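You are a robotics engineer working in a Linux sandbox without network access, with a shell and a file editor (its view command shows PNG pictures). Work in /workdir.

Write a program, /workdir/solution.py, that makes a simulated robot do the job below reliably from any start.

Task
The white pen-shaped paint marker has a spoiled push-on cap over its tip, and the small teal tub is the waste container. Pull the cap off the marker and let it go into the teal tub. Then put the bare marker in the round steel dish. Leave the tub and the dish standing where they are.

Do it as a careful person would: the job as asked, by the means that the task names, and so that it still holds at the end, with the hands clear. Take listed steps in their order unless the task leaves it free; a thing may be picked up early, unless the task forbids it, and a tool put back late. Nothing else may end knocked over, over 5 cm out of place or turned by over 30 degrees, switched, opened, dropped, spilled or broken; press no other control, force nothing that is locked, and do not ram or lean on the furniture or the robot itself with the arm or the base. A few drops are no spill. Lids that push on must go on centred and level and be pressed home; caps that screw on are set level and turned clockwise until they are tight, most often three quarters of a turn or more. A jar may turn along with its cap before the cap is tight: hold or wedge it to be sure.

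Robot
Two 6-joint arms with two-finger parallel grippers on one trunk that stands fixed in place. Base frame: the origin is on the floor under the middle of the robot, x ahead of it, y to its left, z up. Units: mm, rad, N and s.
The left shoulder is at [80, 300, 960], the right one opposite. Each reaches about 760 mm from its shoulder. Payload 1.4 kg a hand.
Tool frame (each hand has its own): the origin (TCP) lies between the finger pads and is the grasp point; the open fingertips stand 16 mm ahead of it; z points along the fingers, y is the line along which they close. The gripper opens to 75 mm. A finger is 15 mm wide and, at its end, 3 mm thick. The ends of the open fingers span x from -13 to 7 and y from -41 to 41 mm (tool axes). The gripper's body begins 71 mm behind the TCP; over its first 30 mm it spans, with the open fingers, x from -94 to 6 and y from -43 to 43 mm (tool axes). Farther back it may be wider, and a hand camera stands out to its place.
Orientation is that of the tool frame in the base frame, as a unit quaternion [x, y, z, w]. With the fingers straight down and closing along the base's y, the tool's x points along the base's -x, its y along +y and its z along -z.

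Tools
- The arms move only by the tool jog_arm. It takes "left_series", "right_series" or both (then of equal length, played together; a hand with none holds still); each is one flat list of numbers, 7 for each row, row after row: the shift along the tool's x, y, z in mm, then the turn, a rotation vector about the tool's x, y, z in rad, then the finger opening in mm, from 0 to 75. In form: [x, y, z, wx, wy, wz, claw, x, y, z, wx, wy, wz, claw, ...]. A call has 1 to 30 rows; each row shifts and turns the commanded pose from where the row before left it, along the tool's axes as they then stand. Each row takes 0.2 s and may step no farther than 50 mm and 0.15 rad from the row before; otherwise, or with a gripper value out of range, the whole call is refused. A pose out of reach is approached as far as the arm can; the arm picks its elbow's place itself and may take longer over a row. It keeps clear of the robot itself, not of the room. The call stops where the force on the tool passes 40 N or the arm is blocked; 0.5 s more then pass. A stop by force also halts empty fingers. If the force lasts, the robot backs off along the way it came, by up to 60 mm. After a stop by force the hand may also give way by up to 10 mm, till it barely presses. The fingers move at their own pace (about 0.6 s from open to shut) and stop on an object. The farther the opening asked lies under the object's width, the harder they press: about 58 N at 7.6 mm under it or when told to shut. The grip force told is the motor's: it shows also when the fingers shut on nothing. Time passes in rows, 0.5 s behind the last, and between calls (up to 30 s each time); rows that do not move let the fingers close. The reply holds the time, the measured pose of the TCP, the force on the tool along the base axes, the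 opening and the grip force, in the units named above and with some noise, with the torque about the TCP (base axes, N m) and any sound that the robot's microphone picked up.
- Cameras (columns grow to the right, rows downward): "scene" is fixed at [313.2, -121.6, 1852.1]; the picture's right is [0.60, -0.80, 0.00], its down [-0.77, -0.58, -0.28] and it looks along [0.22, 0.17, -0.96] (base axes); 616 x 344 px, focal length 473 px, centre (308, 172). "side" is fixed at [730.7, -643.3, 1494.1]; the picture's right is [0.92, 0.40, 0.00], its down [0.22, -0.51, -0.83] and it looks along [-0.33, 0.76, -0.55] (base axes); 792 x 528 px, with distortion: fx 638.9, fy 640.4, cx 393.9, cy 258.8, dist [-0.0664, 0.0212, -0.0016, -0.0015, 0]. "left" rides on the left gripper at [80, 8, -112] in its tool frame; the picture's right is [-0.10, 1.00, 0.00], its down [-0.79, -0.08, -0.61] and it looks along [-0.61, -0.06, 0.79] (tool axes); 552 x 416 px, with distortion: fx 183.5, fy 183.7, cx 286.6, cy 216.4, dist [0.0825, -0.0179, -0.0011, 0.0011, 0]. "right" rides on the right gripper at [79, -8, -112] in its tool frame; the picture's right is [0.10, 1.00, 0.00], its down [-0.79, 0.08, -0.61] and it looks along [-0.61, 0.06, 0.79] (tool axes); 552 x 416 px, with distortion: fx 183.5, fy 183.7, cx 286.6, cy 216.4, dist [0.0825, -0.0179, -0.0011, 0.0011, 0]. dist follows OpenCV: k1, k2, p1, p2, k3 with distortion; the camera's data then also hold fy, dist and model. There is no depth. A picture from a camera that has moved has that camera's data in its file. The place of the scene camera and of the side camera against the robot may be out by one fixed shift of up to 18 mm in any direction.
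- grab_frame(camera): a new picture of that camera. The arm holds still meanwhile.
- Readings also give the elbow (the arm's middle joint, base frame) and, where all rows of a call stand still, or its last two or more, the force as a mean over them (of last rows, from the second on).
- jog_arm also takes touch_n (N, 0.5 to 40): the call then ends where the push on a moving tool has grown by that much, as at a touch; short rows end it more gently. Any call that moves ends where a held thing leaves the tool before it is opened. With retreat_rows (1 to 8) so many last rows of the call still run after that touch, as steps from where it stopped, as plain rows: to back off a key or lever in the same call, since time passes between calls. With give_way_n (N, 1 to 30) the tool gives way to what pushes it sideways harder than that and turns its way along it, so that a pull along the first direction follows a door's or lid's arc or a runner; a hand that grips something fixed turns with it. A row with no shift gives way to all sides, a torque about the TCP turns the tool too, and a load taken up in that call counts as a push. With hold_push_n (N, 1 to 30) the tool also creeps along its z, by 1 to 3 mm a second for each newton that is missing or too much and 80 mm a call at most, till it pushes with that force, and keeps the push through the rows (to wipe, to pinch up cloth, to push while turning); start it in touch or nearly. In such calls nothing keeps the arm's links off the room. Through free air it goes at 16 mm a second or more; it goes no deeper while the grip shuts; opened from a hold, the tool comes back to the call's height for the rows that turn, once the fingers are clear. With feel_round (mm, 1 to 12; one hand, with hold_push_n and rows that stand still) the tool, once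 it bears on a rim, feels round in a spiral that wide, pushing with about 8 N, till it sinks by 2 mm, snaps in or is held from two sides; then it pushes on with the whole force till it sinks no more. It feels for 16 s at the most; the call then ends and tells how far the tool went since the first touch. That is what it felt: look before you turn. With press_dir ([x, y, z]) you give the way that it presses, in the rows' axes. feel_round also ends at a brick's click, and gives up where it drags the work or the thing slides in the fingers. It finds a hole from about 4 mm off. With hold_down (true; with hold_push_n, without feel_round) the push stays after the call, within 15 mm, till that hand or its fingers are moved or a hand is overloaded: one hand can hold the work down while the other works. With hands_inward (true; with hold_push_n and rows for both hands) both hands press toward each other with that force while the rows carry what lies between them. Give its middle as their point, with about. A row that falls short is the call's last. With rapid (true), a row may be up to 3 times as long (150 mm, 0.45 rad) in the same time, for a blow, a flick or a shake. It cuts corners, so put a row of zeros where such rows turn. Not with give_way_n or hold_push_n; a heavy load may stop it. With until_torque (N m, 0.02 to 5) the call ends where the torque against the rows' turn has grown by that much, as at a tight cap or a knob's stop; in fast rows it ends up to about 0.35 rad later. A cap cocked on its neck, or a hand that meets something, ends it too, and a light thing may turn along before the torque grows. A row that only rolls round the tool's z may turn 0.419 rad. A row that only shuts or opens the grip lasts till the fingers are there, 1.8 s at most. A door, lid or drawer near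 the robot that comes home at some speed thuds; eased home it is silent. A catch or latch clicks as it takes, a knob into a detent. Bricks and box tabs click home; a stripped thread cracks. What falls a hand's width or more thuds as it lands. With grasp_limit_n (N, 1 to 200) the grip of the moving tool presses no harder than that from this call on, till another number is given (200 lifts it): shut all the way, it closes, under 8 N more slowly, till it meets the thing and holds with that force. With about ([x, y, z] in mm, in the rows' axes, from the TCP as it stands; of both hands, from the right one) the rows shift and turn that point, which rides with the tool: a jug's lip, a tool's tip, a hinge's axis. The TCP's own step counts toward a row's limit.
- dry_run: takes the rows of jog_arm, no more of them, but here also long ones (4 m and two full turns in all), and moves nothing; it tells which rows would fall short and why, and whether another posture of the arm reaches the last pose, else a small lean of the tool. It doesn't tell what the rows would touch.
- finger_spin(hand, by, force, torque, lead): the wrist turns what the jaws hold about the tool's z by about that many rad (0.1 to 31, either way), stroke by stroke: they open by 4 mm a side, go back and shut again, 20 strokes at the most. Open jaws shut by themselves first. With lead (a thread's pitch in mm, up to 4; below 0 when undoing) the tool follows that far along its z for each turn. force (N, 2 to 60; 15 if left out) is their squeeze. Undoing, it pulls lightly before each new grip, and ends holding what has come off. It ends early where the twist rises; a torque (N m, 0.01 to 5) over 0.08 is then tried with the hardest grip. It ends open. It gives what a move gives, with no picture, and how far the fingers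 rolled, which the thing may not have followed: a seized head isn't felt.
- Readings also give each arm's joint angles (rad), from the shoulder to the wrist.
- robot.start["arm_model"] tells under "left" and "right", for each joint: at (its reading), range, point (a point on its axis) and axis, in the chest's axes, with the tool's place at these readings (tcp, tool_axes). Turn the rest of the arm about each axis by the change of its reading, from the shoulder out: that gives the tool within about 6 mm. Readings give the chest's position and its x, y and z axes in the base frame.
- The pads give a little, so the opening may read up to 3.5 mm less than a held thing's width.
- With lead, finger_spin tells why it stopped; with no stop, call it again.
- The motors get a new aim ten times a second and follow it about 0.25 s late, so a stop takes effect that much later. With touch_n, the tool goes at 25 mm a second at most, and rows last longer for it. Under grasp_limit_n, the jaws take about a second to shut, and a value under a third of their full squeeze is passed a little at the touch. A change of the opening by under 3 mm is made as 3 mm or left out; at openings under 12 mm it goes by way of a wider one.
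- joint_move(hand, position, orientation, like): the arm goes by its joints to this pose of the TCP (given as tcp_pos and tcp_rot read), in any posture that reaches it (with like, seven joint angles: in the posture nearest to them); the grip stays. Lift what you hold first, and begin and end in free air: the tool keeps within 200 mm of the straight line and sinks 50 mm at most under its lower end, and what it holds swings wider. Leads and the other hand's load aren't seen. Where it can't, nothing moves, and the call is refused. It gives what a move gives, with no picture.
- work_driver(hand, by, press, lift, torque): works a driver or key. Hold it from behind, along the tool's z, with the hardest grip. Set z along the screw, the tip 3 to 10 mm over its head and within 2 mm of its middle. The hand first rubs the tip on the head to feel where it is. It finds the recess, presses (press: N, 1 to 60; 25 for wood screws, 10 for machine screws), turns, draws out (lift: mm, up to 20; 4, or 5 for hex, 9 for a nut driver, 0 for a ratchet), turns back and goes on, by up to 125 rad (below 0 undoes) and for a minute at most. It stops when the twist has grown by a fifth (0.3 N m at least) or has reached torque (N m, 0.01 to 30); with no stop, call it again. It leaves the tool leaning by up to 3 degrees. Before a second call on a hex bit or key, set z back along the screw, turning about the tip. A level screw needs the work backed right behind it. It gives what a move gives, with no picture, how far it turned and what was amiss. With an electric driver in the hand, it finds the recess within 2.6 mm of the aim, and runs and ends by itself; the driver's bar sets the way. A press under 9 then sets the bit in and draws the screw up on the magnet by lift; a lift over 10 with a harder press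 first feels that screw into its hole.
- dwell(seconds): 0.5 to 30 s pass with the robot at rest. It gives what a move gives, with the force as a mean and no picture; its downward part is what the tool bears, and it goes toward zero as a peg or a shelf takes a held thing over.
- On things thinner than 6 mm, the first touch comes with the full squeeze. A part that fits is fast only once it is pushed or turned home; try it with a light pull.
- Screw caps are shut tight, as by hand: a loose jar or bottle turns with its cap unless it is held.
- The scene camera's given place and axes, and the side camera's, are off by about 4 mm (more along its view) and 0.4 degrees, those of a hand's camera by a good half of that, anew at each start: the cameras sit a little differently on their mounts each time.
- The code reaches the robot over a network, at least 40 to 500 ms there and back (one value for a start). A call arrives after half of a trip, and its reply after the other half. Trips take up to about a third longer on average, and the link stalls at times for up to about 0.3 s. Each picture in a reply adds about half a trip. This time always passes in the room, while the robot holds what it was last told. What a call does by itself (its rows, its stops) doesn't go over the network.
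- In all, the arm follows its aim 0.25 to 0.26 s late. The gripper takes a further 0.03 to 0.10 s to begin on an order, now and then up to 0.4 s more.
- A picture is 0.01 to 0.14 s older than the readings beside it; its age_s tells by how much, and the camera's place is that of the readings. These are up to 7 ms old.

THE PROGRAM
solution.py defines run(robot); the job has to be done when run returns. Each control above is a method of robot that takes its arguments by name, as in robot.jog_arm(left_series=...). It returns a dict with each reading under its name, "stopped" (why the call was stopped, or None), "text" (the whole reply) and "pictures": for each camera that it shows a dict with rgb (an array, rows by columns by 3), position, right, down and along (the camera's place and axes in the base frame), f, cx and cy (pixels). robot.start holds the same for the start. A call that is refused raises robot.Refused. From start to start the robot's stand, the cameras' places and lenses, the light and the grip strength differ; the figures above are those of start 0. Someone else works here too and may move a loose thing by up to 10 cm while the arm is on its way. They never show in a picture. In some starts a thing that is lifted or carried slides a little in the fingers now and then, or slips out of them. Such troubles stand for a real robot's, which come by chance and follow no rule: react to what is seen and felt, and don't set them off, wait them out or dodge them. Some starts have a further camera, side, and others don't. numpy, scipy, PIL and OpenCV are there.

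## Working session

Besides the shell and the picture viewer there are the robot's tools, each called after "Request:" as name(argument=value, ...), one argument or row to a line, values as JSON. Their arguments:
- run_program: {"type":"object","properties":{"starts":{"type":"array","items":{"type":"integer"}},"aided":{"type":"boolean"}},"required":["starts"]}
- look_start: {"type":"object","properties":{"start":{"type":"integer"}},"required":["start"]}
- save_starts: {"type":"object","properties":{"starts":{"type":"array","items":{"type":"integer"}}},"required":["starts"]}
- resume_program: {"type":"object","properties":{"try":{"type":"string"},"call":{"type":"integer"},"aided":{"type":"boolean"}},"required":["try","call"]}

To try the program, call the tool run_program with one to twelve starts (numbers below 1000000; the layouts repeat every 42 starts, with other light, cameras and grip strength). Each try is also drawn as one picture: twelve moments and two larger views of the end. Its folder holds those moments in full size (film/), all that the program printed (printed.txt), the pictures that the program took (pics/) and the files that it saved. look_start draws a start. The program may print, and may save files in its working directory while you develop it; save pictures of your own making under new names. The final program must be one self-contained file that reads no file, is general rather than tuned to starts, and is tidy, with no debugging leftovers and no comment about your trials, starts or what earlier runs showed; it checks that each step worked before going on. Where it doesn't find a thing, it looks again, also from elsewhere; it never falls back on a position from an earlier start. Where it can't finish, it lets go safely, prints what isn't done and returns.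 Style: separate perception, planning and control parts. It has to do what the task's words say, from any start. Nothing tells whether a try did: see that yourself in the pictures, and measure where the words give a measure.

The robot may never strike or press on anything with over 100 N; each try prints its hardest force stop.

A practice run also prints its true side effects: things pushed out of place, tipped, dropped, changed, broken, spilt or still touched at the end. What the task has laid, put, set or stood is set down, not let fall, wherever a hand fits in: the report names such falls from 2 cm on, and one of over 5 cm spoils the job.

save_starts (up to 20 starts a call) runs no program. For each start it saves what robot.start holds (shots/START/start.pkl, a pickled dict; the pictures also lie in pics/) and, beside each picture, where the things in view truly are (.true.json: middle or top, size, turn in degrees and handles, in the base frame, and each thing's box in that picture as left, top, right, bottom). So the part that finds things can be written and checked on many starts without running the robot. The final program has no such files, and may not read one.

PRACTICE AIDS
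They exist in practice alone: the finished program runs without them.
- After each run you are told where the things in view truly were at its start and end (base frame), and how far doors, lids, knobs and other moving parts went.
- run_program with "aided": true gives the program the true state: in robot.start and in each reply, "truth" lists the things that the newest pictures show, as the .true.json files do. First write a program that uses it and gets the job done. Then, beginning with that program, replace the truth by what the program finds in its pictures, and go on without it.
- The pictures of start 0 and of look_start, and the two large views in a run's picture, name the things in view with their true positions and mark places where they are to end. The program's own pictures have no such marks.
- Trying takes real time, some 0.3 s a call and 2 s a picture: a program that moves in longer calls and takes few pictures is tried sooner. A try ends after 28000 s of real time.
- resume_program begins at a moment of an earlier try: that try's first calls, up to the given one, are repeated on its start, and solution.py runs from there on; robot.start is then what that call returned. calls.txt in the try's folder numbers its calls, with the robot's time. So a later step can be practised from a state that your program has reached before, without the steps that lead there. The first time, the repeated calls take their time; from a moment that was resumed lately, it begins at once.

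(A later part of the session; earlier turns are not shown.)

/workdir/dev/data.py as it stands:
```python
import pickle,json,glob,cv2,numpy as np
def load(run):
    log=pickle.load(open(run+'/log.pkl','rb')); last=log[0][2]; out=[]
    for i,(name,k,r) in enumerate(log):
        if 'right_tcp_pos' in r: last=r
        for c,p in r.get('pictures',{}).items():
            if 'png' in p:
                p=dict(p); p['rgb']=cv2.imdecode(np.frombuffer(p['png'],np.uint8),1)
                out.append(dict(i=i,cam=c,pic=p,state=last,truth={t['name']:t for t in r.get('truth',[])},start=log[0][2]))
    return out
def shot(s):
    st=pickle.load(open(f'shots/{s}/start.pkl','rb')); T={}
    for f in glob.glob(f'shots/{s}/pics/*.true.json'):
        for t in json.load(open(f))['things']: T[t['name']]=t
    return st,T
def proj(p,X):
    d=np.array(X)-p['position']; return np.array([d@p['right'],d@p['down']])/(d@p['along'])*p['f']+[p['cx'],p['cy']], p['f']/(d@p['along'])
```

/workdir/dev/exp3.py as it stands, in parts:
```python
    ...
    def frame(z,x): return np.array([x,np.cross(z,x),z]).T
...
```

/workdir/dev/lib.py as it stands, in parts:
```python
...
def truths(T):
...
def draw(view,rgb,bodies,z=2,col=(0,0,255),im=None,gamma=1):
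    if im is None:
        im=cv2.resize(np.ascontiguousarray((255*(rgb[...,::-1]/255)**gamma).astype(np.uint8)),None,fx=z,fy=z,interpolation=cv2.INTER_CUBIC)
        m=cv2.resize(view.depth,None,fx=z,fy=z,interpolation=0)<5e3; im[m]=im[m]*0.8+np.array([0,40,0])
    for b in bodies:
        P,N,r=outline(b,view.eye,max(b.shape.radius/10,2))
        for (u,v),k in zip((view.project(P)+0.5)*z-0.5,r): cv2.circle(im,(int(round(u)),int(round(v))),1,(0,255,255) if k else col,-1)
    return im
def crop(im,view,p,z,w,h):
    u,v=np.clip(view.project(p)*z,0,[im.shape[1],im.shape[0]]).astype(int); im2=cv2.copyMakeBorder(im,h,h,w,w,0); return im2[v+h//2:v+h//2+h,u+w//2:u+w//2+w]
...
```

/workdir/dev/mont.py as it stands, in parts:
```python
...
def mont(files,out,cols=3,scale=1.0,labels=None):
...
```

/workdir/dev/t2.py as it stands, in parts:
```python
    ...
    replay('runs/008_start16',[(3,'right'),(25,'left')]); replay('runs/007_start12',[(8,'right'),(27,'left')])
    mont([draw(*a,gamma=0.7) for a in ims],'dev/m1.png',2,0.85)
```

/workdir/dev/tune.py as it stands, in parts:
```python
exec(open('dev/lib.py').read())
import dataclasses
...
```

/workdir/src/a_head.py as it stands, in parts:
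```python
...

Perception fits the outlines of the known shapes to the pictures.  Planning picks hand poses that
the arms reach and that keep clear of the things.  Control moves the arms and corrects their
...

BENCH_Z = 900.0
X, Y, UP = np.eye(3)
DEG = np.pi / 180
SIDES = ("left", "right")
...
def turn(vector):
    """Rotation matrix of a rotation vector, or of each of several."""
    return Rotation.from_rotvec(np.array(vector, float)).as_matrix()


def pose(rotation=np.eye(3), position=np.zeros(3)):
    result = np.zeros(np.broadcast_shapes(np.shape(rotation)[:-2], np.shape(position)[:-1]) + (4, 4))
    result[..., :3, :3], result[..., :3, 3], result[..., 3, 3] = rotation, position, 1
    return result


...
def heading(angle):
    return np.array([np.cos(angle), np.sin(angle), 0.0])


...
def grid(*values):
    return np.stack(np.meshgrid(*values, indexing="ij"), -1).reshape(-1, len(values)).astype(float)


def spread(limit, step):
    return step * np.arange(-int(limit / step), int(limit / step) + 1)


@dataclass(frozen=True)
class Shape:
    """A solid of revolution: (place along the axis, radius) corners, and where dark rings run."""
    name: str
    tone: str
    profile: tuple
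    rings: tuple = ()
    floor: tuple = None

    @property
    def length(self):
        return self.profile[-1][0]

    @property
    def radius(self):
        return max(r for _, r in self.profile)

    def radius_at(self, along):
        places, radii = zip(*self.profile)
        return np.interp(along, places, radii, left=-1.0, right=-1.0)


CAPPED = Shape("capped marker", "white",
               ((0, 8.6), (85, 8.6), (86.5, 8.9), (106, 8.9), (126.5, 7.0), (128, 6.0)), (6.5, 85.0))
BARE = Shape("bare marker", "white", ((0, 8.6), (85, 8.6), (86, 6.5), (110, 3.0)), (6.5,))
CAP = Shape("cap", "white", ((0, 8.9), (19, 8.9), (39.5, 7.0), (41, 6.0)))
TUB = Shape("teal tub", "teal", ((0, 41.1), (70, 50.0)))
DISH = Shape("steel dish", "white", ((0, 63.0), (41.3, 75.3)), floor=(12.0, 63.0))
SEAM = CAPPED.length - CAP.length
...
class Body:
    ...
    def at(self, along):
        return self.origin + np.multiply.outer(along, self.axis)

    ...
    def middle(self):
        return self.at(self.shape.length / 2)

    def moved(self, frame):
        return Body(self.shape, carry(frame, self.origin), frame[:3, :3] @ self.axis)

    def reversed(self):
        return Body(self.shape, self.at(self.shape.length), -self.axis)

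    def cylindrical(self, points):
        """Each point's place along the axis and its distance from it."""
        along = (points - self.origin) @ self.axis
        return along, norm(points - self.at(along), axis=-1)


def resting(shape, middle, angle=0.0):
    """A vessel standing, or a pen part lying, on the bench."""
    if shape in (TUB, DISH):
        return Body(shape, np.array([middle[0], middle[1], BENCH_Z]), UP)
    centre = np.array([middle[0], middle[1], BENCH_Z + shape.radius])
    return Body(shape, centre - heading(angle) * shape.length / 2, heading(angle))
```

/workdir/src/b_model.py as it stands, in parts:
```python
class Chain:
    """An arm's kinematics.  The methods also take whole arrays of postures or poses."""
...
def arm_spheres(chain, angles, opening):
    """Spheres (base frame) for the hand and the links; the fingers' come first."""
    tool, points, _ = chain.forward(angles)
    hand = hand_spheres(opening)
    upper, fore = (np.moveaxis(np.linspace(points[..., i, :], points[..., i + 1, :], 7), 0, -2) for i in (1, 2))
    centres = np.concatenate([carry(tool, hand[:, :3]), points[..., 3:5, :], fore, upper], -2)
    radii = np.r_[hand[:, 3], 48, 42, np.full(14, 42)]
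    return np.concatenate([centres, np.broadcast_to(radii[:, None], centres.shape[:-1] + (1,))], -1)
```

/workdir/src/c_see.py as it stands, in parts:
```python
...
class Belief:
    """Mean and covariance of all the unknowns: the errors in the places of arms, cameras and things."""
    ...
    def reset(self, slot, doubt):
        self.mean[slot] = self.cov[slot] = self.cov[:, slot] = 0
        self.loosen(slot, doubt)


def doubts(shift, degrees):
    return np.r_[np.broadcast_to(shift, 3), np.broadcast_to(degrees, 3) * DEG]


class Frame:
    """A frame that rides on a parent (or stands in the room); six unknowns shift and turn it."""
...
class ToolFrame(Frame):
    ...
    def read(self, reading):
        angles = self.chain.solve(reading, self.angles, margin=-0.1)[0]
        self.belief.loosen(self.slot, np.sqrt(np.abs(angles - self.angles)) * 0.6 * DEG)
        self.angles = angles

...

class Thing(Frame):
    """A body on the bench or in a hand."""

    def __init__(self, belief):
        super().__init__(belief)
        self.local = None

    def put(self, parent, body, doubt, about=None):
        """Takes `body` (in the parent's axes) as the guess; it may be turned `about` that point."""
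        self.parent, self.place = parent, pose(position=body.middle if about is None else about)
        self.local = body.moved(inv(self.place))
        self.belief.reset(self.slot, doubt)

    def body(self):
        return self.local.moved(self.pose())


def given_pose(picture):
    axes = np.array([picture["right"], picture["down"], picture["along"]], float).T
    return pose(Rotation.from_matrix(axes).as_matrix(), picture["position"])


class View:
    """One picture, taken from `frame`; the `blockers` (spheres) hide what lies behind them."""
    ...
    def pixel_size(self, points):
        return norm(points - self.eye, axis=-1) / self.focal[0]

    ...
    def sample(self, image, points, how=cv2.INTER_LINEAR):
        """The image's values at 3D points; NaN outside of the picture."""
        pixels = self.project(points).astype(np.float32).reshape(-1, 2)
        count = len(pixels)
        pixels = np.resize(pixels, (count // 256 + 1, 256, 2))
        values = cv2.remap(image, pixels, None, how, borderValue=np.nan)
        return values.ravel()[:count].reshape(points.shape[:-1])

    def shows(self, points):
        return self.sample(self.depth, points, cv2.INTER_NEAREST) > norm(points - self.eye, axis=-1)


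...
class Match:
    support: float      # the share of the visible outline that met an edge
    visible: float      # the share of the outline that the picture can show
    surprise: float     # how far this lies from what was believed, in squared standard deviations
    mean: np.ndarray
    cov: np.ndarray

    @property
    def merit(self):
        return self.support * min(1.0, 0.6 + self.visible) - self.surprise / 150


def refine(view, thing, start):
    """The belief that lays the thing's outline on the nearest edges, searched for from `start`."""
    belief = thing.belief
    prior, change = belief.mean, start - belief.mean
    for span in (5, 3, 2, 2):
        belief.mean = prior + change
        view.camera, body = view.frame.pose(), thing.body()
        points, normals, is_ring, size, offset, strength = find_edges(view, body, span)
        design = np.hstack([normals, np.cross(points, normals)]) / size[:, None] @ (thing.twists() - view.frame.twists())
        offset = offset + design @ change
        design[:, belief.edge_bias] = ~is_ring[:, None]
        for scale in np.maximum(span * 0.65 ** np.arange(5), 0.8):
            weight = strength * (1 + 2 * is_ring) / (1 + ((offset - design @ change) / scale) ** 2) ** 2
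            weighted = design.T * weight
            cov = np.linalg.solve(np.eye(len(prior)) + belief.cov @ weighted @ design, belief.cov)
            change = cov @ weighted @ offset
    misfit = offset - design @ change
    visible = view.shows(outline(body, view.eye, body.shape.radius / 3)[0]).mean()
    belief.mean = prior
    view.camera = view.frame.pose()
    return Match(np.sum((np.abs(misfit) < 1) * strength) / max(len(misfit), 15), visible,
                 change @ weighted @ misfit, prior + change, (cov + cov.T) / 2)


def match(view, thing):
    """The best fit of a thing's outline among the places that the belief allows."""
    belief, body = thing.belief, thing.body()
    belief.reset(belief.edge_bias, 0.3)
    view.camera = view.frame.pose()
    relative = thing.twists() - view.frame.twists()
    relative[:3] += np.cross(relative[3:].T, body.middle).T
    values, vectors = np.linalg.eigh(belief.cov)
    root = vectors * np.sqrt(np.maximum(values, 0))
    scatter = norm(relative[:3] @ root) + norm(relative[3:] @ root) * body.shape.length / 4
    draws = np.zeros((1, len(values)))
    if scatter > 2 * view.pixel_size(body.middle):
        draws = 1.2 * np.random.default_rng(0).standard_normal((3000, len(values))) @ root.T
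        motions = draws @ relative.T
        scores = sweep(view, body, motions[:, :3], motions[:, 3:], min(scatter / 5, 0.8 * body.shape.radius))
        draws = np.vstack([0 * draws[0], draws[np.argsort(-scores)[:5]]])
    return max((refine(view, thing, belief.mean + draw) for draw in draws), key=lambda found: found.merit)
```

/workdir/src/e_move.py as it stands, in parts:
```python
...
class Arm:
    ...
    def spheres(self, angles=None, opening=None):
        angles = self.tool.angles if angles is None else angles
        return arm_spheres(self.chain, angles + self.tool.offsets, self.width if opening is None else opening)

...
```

View /workdir/runs/010_start16/film.png

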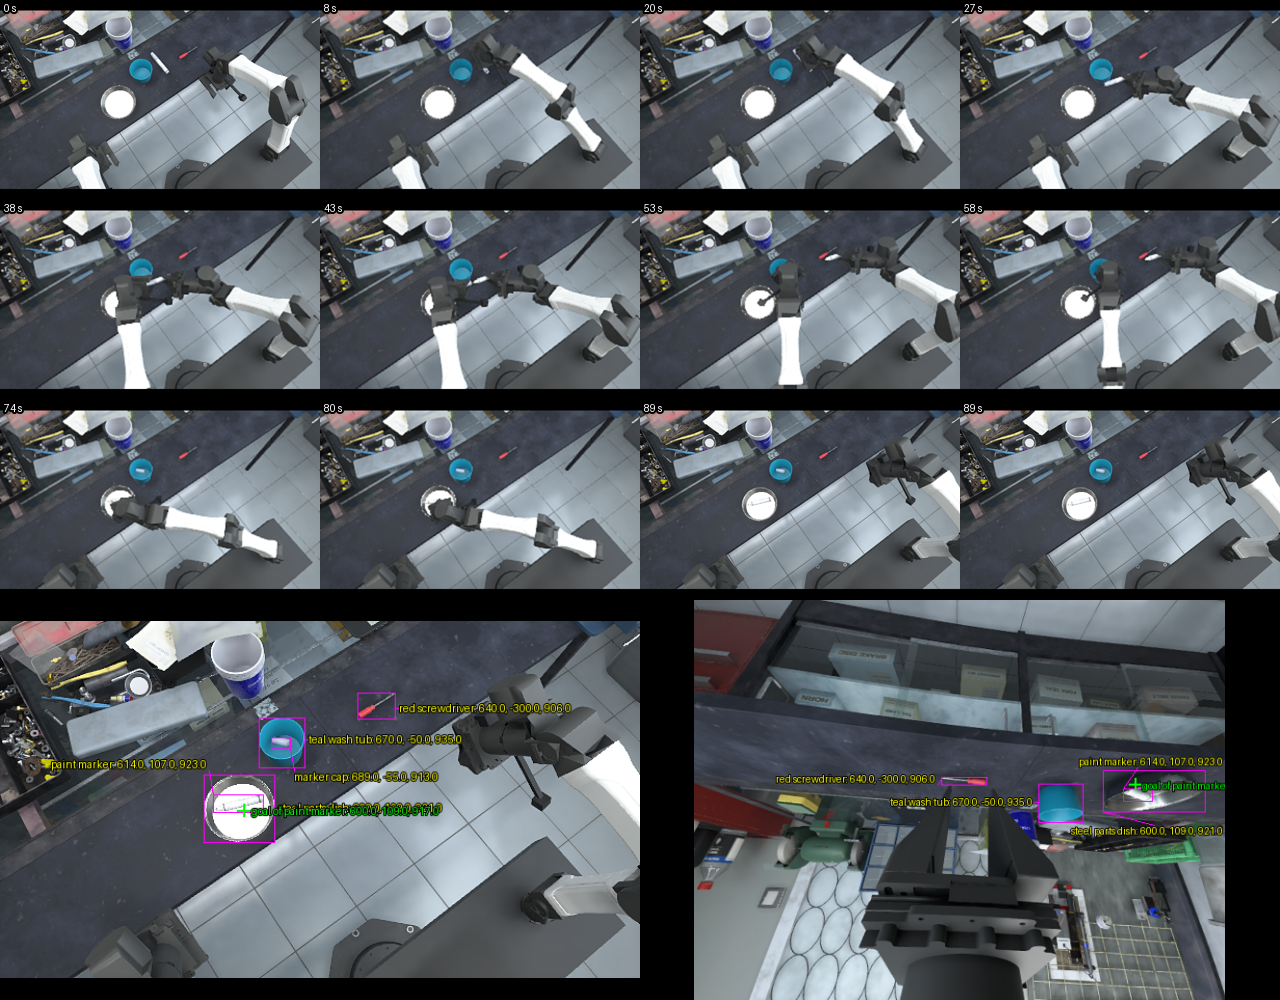

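```bash
cd /workdir; python - <<'E'
s=open('src/a_head.py').read()
s=s.replace('BARE = Shape("bare marker", "white", ((0, 8.6), (85, 8.6), (86, 6.5), (110, 3.0)), (6.5,))',
 'BARE = Shape("bare marker", "white",\n             ((0, 8.6), (86, 8.6), (86.5, 5.8), (99, 5.8), (103, 2.0), (110, 1.7)), (6.5, 84.5))')
s=s.replace('floor=(12.0, 63.0)','floor=(14.0, 62.5)')
s=s.replace('''    def cylindrical(self, points):''','''    def spheres(self):
        along = np.linspace(self.shape.radius / 2, self.shape.length - 2, int(self.shape.length / 9) + 1)
        return np.column_stack([self.at(along), self.shape.radius_at(along)])

    def cylindrical(self, points):''')
s=s.replace('''    centre = np.array([middle[0], middle[1], BENCH_Z + shape.radius])''','''    centre = np.array([middle[0], middle[1], BENCH_Z + shape.radius])''')
open('src/a_head.py','w').write(s)

s=open('src/c_see.py').read()
a=s.index('class Thing(Frame)'); b=s.index('def given_pose')
s=s[:a]+'''@dataclass(frozen=True)
class Guess:
    """A body in the axes of the frame that bears it; it may be off by `doubt`, turning about `pivot`."""
    parent: Frame
    body: Body
    doubt: np.ndarray
    pivot: np.ndarray


class Thing(Frame):
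    """A body on the bench or in a hand.  While its place is unknown, it has no parent."""

    def __init__(self, belief, shape):
        super().__init__(belief)
        self.shape, self.local = shape, None

    def put(self, guess):
        self.parent, self.place = guess.parent, pose(position=guess.pivot)
        self.shape, self.local = guess.body.shape, guess.body.moved(inv(self.place))
        self.belief.reset(self.slot, guess.doubt)

    def body(self, within=None):
        return self.local.moved(inv(within.pose()) @ self.pose() if within else self.pose())


'''+s[b:]
s=s.replace('''    @property
    def merit(self):
        return self.support * min(1.0, 0.6 + self.visible) - self.surprise / 150
''','''    @property
    def merit(self):
        return self.support * min(1.0, 0.6 + self.visible) - self.surprise / 150

    @property
    def good(self):
        return self.support > 0.55 and self.visible > 0.3 and self.surprise < 35
''')
s=s.replace('''    return Match(np.sum((np.abs(misfit) < 1) * strength) / max(len(misfit), 15), visible,
                 change''','''    share = 1 + is_ring
    return Match(np.sum((np.abs(misfit) < 1) * strength * share) / max(share.sum(), 15), visible,
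                 change''')
s=s.replace('''    if scatter > 2 * view.pixel_size(body.middle):
        draws = 1.2 * np.random.default_rng(0).standard_normal((3000, len(values))) @ root.T
''','''    pixels = scatter / view.pixel_size(body.middle)
    if pixels > 2:
        count = int(min(100 + 8 * pixels ** 2, 3000))
        draws = 1.2 * np.random.default_rng(0).standard_normal((count, len(values))) @ root.T
''')
s=s.replace("draws[np.argsort(-scores)[:5]]","draws[np.argsort(-scores)[:1 + count // 600]]")
s+='''

def adopt_best(view, thing, guesses, least=0.0):
    """Tries each guess (None for the present belief) and keeps the best fit, if it is good."""
    belief = thing.belief
    before = dict(vars(thing)), belief.mean, belief.cov
    trials = []
    for guess in guesses:
        belief.mean, belief.cov = before[1].copy(), before[2].copy()
        if guess:
            thing.put(guess)
        trials.append((match(view, thing), dict(vars(thing))))
        vars(thing).update(before[0])
    found, state = max(trials, key=lambda trial: trial[0].merit)
    found.kept = found.good and found.support > least
    state, belief.mean, belief.cov = (state, found.mean, found.cov) if found.kept else before
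    vars(thing).update(state)
    view.camera = view.frame.pose()
    return found


def likely_places(view, shape, top):
    """Bodies at rest on the bench where a plan view of the picture looks most like the shape."""
    cell, vessel = 3.0, shape in (TUB, DISH)
    xs, ys = np.arange(*WORK_AREA[0], cell), np.arange(*WORK_AREA[1], cell)
    points = grid(xs, ys, [top + (0.8 * shape.length if vessel else shape.radius)])
    plan = np.log(view.sample(view.tones[shape.tone], points) + 15)
    known = np.isfinite(plan) & view.shows(points)
    plan = np.where(known, plan, np.median(plan[known]) if known.any() else 0).reshape(len(xs), len(ys))
    ticks = spread(max(shape.length / 2, shape.radius) + 18, cell)
    angles = np.arange(1 if vessel else 18) * 10 * DEG
    responses = []
    for angle in angles:
        along, across = np.abs(grid(ticks, ticks, [0]) @ turn(UP * angle))[:, :2].T
        outside = (np.hypot(along, across) - shape.radius if vessel
                   else np.maximum(along - shape.length / 2, across - shape.radius))
        masks = [outside < -1] + [(outside > 3) & (outside < 14) & (way * (grid(ticks, ticks, [0]) @ heading(angle + np.pi / 2)) > 0)
                                  for way in (-1, 1)]
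        inner, *sides = (cv2.filter2D(plan, -1, (mask / mask.sum()).reshape(len(ticks), -1)) for mask in masks)
        responses.append(inner - np.maximum(*sides))
    response, best_angle = np.max(responses, 0), angles[np.argmax(responses, 0)]
    peaks = np.argwhere(response == cv2.dilate(response, np.ones((11, 11))))
    peaks = peaks[np.argsort(-response[tuple(peaks.T)])[:5]]
    return [resting(shape, (xs[i], ys[j]), best_angle[i, j]) for i, j in peaks]
'''
s=s.replace('''    cov: np.ndarray

    @property
    def merit''','''    cov: np.ndarray
    kept: bool = False

    @property
    def merit''')
open('src/c_see.py','w').write(s)
s=open('src/a_head.py').read()
s=s.replace('BENCH_Z = 900.0\n','BENCH_Z = 900.0                             # bench height, refined by the pictures\nWORK_AREA = (380, 880), (-620, 620)         # x and y ranges that the hands can serve\n')
open('src/a_head.py','w').write(s)
E
cat > dev/t3.py <<'E'
import os; os.environ['OMP_NUM_THREADS']=os.environ['OPENBLAS_NUM_THREADS']='1'
exec(open('dev/lib.py').read())
cam=sys.argv[1]; stats=[]
for s in range(60):
    st,T=shot(s); B=truths(T); bel=Belief(); bench=Frame(bel,doubt=doubts([0,0,8],0)); t=time.time()
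    bl=np.vstack([arm_spheres(Chain(st,a),Chain(st,a).home,75) for a in SIDES])
    v=View(st['pictures'][cam],Frame(bel,None,given_pose(st['pictures'][cam]),doubts(10,0.4)),bl); out=''; bad=False; row=[]
    for n,sh in (('tub',TUB),('dish',DISH),('marker',CAPPED)):
        th=Thing(bel,sh); bs=likely_places(v,sh,bench.pose()[2,3]+BENCH_Z)
        if sh is CAPPED: bs+=[b.reversed() for b in bs]
        G=[Guess(bench,b,doubts([6,6,0],[0,0,5*(sh is CAPPED)]),b.middle) for b in bs]
        others=[]
        if n in B:
          for g in G:
            if norm(g.body.middle-B[n].middle)>45:
                th.put(g); others.append(match(v,th).support)
        f=adopt_best(v,th,G)
        e=th.body().middle-B[n].middle if f.kept and n in B else np.full(3,99.)
        flip=f.kept and n in B and th.body().axis@B[n].axis<0
        out+=f' {n} {f.support:.2f}/{max(others+[0]):.2f} v{f.visible:.1f} {e}'+(' FLIP' if flip else ''); bad|=norm(e)>28 or flip; row+=[f.support,max(others+[0])]
    stats.append(row)
    if bad: print(s,out,'%.1f'%(time.time()-t))
stats=np.array(stats)*100; print(cam,'min',stats.min(0),'med',np.median(stats,0),'max',stats.max(0))
E
python dev/t3.py scene > /tmp/a.txt & python dev/t3.py side > /tmp/b.txt; wait; cat /tmp/a.txt; tail -15 /tmp/b.txt
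```

```text
scene min [88.5 16.6 80.6 12.2 81.  38.2] med [95.5 29.5 93.9 23.6 91.4 70.1] max [100.   74.1 100.   44.7  99.3  82.7]
21  tub 1.00/0.26 v1.0 [ 17.6 -15.8  -1. ] dish 0.90/0.17 v1.0 [ 17.6 -16.    0.5] marker 0.48/0.46 v1.0 [99. 99. 99.] 1.5
22  tub 1.00/0.39 v1.0 [21.4 22.6 -1.4] dish 0.96/0.96 v1.0 [23.1 31.7 -2.2] marker 0.92/0.28 v1.0 [22.9 26.8 -1.8] 1.5
25  tub 1.00/0.24 v1.0 [28.1 17.7  0.6] dish 0.95/0.95 v1.0 [30.1 25.6  1.1] marker 0.93/0.30 v1.0 [28.2 21.9  1.9] 2.2
30  tub 1.00/0.21 v1.0 [19.7 21.2  0.2] dish 0.97/0.97 v1.0 [21.6 30.   0.3] marker 0.96/0.38 v1.0 [20.6 26.2  1.1] 3.0
31  tub 0.99/0.26 v1.0 [ 19.6 -17.   -0.1] dish 0.86/0.16 v1.0 [ 18.7 -15.7   1.4] marker 0.75/0.75 v1.0 [202.4 527.    0.6] FLIP 2.6
36  tub 0.98/0.37 v1.0 [-29.9  12.6   2.2] dish 0.79/0.28 v1.0 [-32.5  16.7   2.3] marker 0.91/0.58 v1.0 [-35.9  14.9   2.7] 2.9
43  tub 0.98/0.29 v1.0 [ 16.6 -24.3   1.1] dish 0.77/0.19 v0.9 [ 17.7 -23.3   3.3] marker 0.58/0.70 v0.5 [-279.9  337.3    2.7] FLIP 2.7
44  tub 0.78/0.24 v1.0 [24.7 22.4  1. ] dish 0.86/0.86 v0.9 [26.6 29.9  1.6] marker 0.96/0.79 v1.0 [26.3 27.5  2.4] 2.5
46  tub 1.00/0.19 v1.0 [ 20.8 -15.4  -0.1] dish 0.86/0.14 v1.0 [ 21.1 -15.9   1.8] marker 0.78/0.46 v1.0 [ 21.9 -20.2   2.1] 1.7
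49  tub 0.96/0.19 v0.9 [11.8 24.6 -1. ] dish 0.86/0.36 v1.0 [13.2 28.9  1. ] marker 0.90/0.37 v1.0 [12.9 25.5  1.4] 2.1
51  tub 0.99/0.26 v1.0 [ 30.8 -23.3   0.7] dish 0.90/0.17 v1.0 [ 29.5 -21.9   2.4] marker 0.78/0.78 v1.0 [-162.2  -29.     3.1] FLIP 1.7
54  tub 1.00/0.33 v1.0 [ 6.3 -6.6 -0.6] dish 0.89/0.22 v1.0 [ 5.7 -8.8  3.2] marker 0.59/0.59 v1.0 [153.1 303.4   3. ] 2.4
58  tub 0.99/0.20 v1.0 [ 3.8 21.7  2. ] dish 0.92/0.17 v1.0 [ 1.8 28.4  1.3] marker 1.00/0.80 v1.0 [ 2.7 27.1  1.8] 2.6
59  tub 1.00/0.27 v1.0 [-9.5 20.8  0.2] dish 0.84/0.31 v1.0 [-9.7 28.8 -0.6] marker 0.89/0.25 v1.0 [-11.4  27.3  -0.3] 1.8
side min [77.9  6.6 76.9 11.  48.1 19.9] med [99.1 25.6 90.8 23.1 92.5 50.8] max [100.   39.5  99.3  96.9 100.   81.5]
```

```bash
cd /workdir; cat > dev/t4.py <<'E'
import os; os.environ['OMP_NUM_THREADS']=os.environ['OPENBLAS_NUM_THREADS']='1'
exec(open('dev/lib.py').read())
ims=[];lab=[]
for s in range(0,60,2):
    st,T=shot(s); B=truths(T); bel=Belief(); bench=Frame(bel,doubt=doubts([0,0,8],0)); cam='scene'
    bl=np.vstack([arm_spheres(Chain(st,a),Chain(st,a).home,75) for a in SIDES])
    v=View(st['pictures'][cam],Frame(bel,None,given_pose(st['pictures'][cam]),doubts(10,0.4)),bl)
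    th=Thing(bel,CAPPED); r=[]
    for b in likely_places(v,CAPPED,BENCH_Z):
        if norm(b.middle-B['marker'].middle)>45:
            th.put(Guess(bench,b,doubts([6,6,0],[0,0,5]),b.middle)); m=match(v,th); k=bel.mean; bel.mean=m.mean; v.camera=v.frame.pose()
            r.append((m.support,crop(draw(v,st['pictures'][cam]['rgb'],[th.body()],2),v,b.middle,2,160,160),b.middle-B['marker'].middle)); bel.mean=k
    r.sort(key=lambda a:-a[0]); ims.append(r[0][1]); lab.append('%.2f %d %d'%(r[0][0],*r[0][2][:2]))
mont(ims,'dev/m1.png',8,1,lab)
E
python dev/t4.py
```

```text
(no output)
```

View /workdir/dev/m1.png

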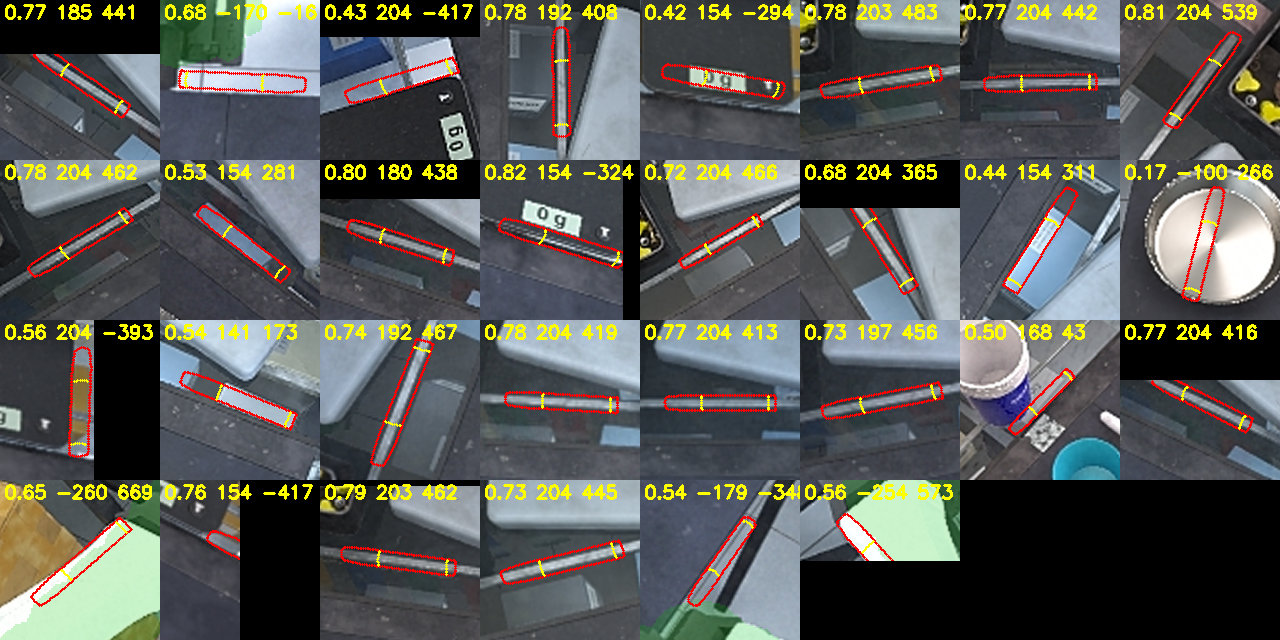

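```bash
cd /workdir; python - <<'E'
s=open('src/c_see.py').read()
a=s.index('def likely_places')
s=s[:a]+'''def likely_places(view, shape, top):
    """Bodies at rest on the bench, where a plan view of the picture has a patch that stands out like one."""
    cell, vessel = 3.0, shape in (TUB, DISH)
    xs, ys = np.arange(*WORK_AREA[0], cell), np.arange(*WORK_AREA[1], cell)
    points = grid(xs, ys, [top + (0.8 * shape.length if vessel else shape.radius)])
    plan = np.log(view.sample(view.tones[shape.tone], points) + 15)
    known = np.isfinite(plan) & view.shows(points)
    if not known.any():
        return []
    plan = np.where(known, plan, np.median(plan[known])).reshape(len(xs), len(ys))
    ticks = spread(max(shape.length / 2, shape.radius) + 18, cell)
    angles = np.arange(1 if vessel else 24) * 7.5 * DEG
    responses = []
    for angle in angles:
        along, across, _ = (grid(ticks, ticks, [0]) @ turn(UP * angle)).T
        beyond, beside = np.abs(along) - shape.length / 2, np.abs(across) - shape.radius
        outside = np.hypot(along, across) - shape.radius if vessel else np.maximum(beyond, beside)
        ring = (outside > 4) & (outside < 14)
        masks = [outside < -2] + [ring & (way * across > 0) for way in (-1, 1)]
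        masks += [] if vessel else [ring & (beside < -2) & (way * along > 0) for way in (-1, 1)]
        inner, *around = (cv2.filter2D(plan, -1, (mask / mask.sum()).reshape(len(ticks), -1)) for mask in masks)
        responses.append(inner - np.max(around, 0))
    response, best_angle = np.max(responses, 0), angles[np.argmax(responses, 0)]
    peaks = np.argwhere((response == cv2.dilate(response, np.ones((11, 11)))) & (response > LEAST))
    peaks = peaks[np.argsort(-response[tuple(peaks.T)])[:4]]
    likely_places.r=response[tuple(peaks.T)]
    return [resting(shape, (xs[i], ys[j]), best_angle[i, j]) for i, j in peaks]
'''
open('src/c_see.py','w').write(s)
s=open('src/b_model.py').read()
s=s.replace("points[..., i + 1, :], 7), 0, -2)","points[..., i + 1, :], 8), 0, -2)").replace("48, 42, np.full(14, 42)]","50, 42, np.full(8, 45), np.full(8, 55)]")
open('src/b_model.py','w').write(s)
E
cat > dev/t4.py <<'E'
import os; os.environ['OMP_NUM_THREADS']=os.environ['OPENBLAS_NUM_THREADS']='1'
exec(open('dev/lib.py').read()); LEAST=0
for cam in ('scene','side'):
  R={}
  for s in range(0,60):
    st,T=shot(s); B=truths(T); bel=Belief()
    bl=np.vstack([arm_spheres(Chain(st,a),Chain(st,a).home,75) for a in SIDES])
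    v=View(st['pictures'][cam],Frame(bel,None,given_pose(st['pictures'][cam]),doubts(10,0.4)),bl)
    for n,sh in (('tub',TUB),('dish',DISH),('marker',CAPPED),('cap',CAP)):
        bs=likely_places(v,sh,BENCH_Z); r=likely_places.r; near=np.array([n in B and norm(b.middle-B[n].middle)<55 for b in bs],bool)
        R.setdefault(n,[]).append((max(list(r[near])+[0]),max(list(r[~near])+[0])))
  for n in R:
    a=np.array(R[n])*100; print(cam,n,'true',np.sort(a[:,0])[[0,1,2,4,8,30]],'false',np.sort(a[:,1])[[30,-8,-4,-2,-1]])
E
python dev/t4.py
```

```text
scene tub true [110.7 115.5 121.6 124.  128.8 139.9] false [27.8 45.7 52.4 57.7 63. ]
scene dish true [78.  81.6 83.2 85.6 89.2 96.6] false [34.2 44.  45.9 50.1 56.2]
scene marker true [ 84.2  92.7  96.4  99.2 102.3 107.3] false [49.8 71.1 74.8 80.1 96.1]
scene cap true [0. 0. 0. 0. 0. 0.] false [74.2 81.3 84.8 86.3 95.2]
side tub true [ 84.4  84.6  85.   85.8  92.6 104.9] false [24.4 31.6 44.4 46.9 59.6]
side dish true [36.3 38.9 38.9 45.  48.4 68.6] false [42.3 51.9 58.1 63.3 68.1]
side marker true [ 0.   0.  49.  64.6 79.4 97.2] false [50.1 56.3 60.6 78.5 80. ]
side cap true [0. 0. 0. 0. 0. 0.] false [76.2 85.2 92.1 97.  99.9]
```

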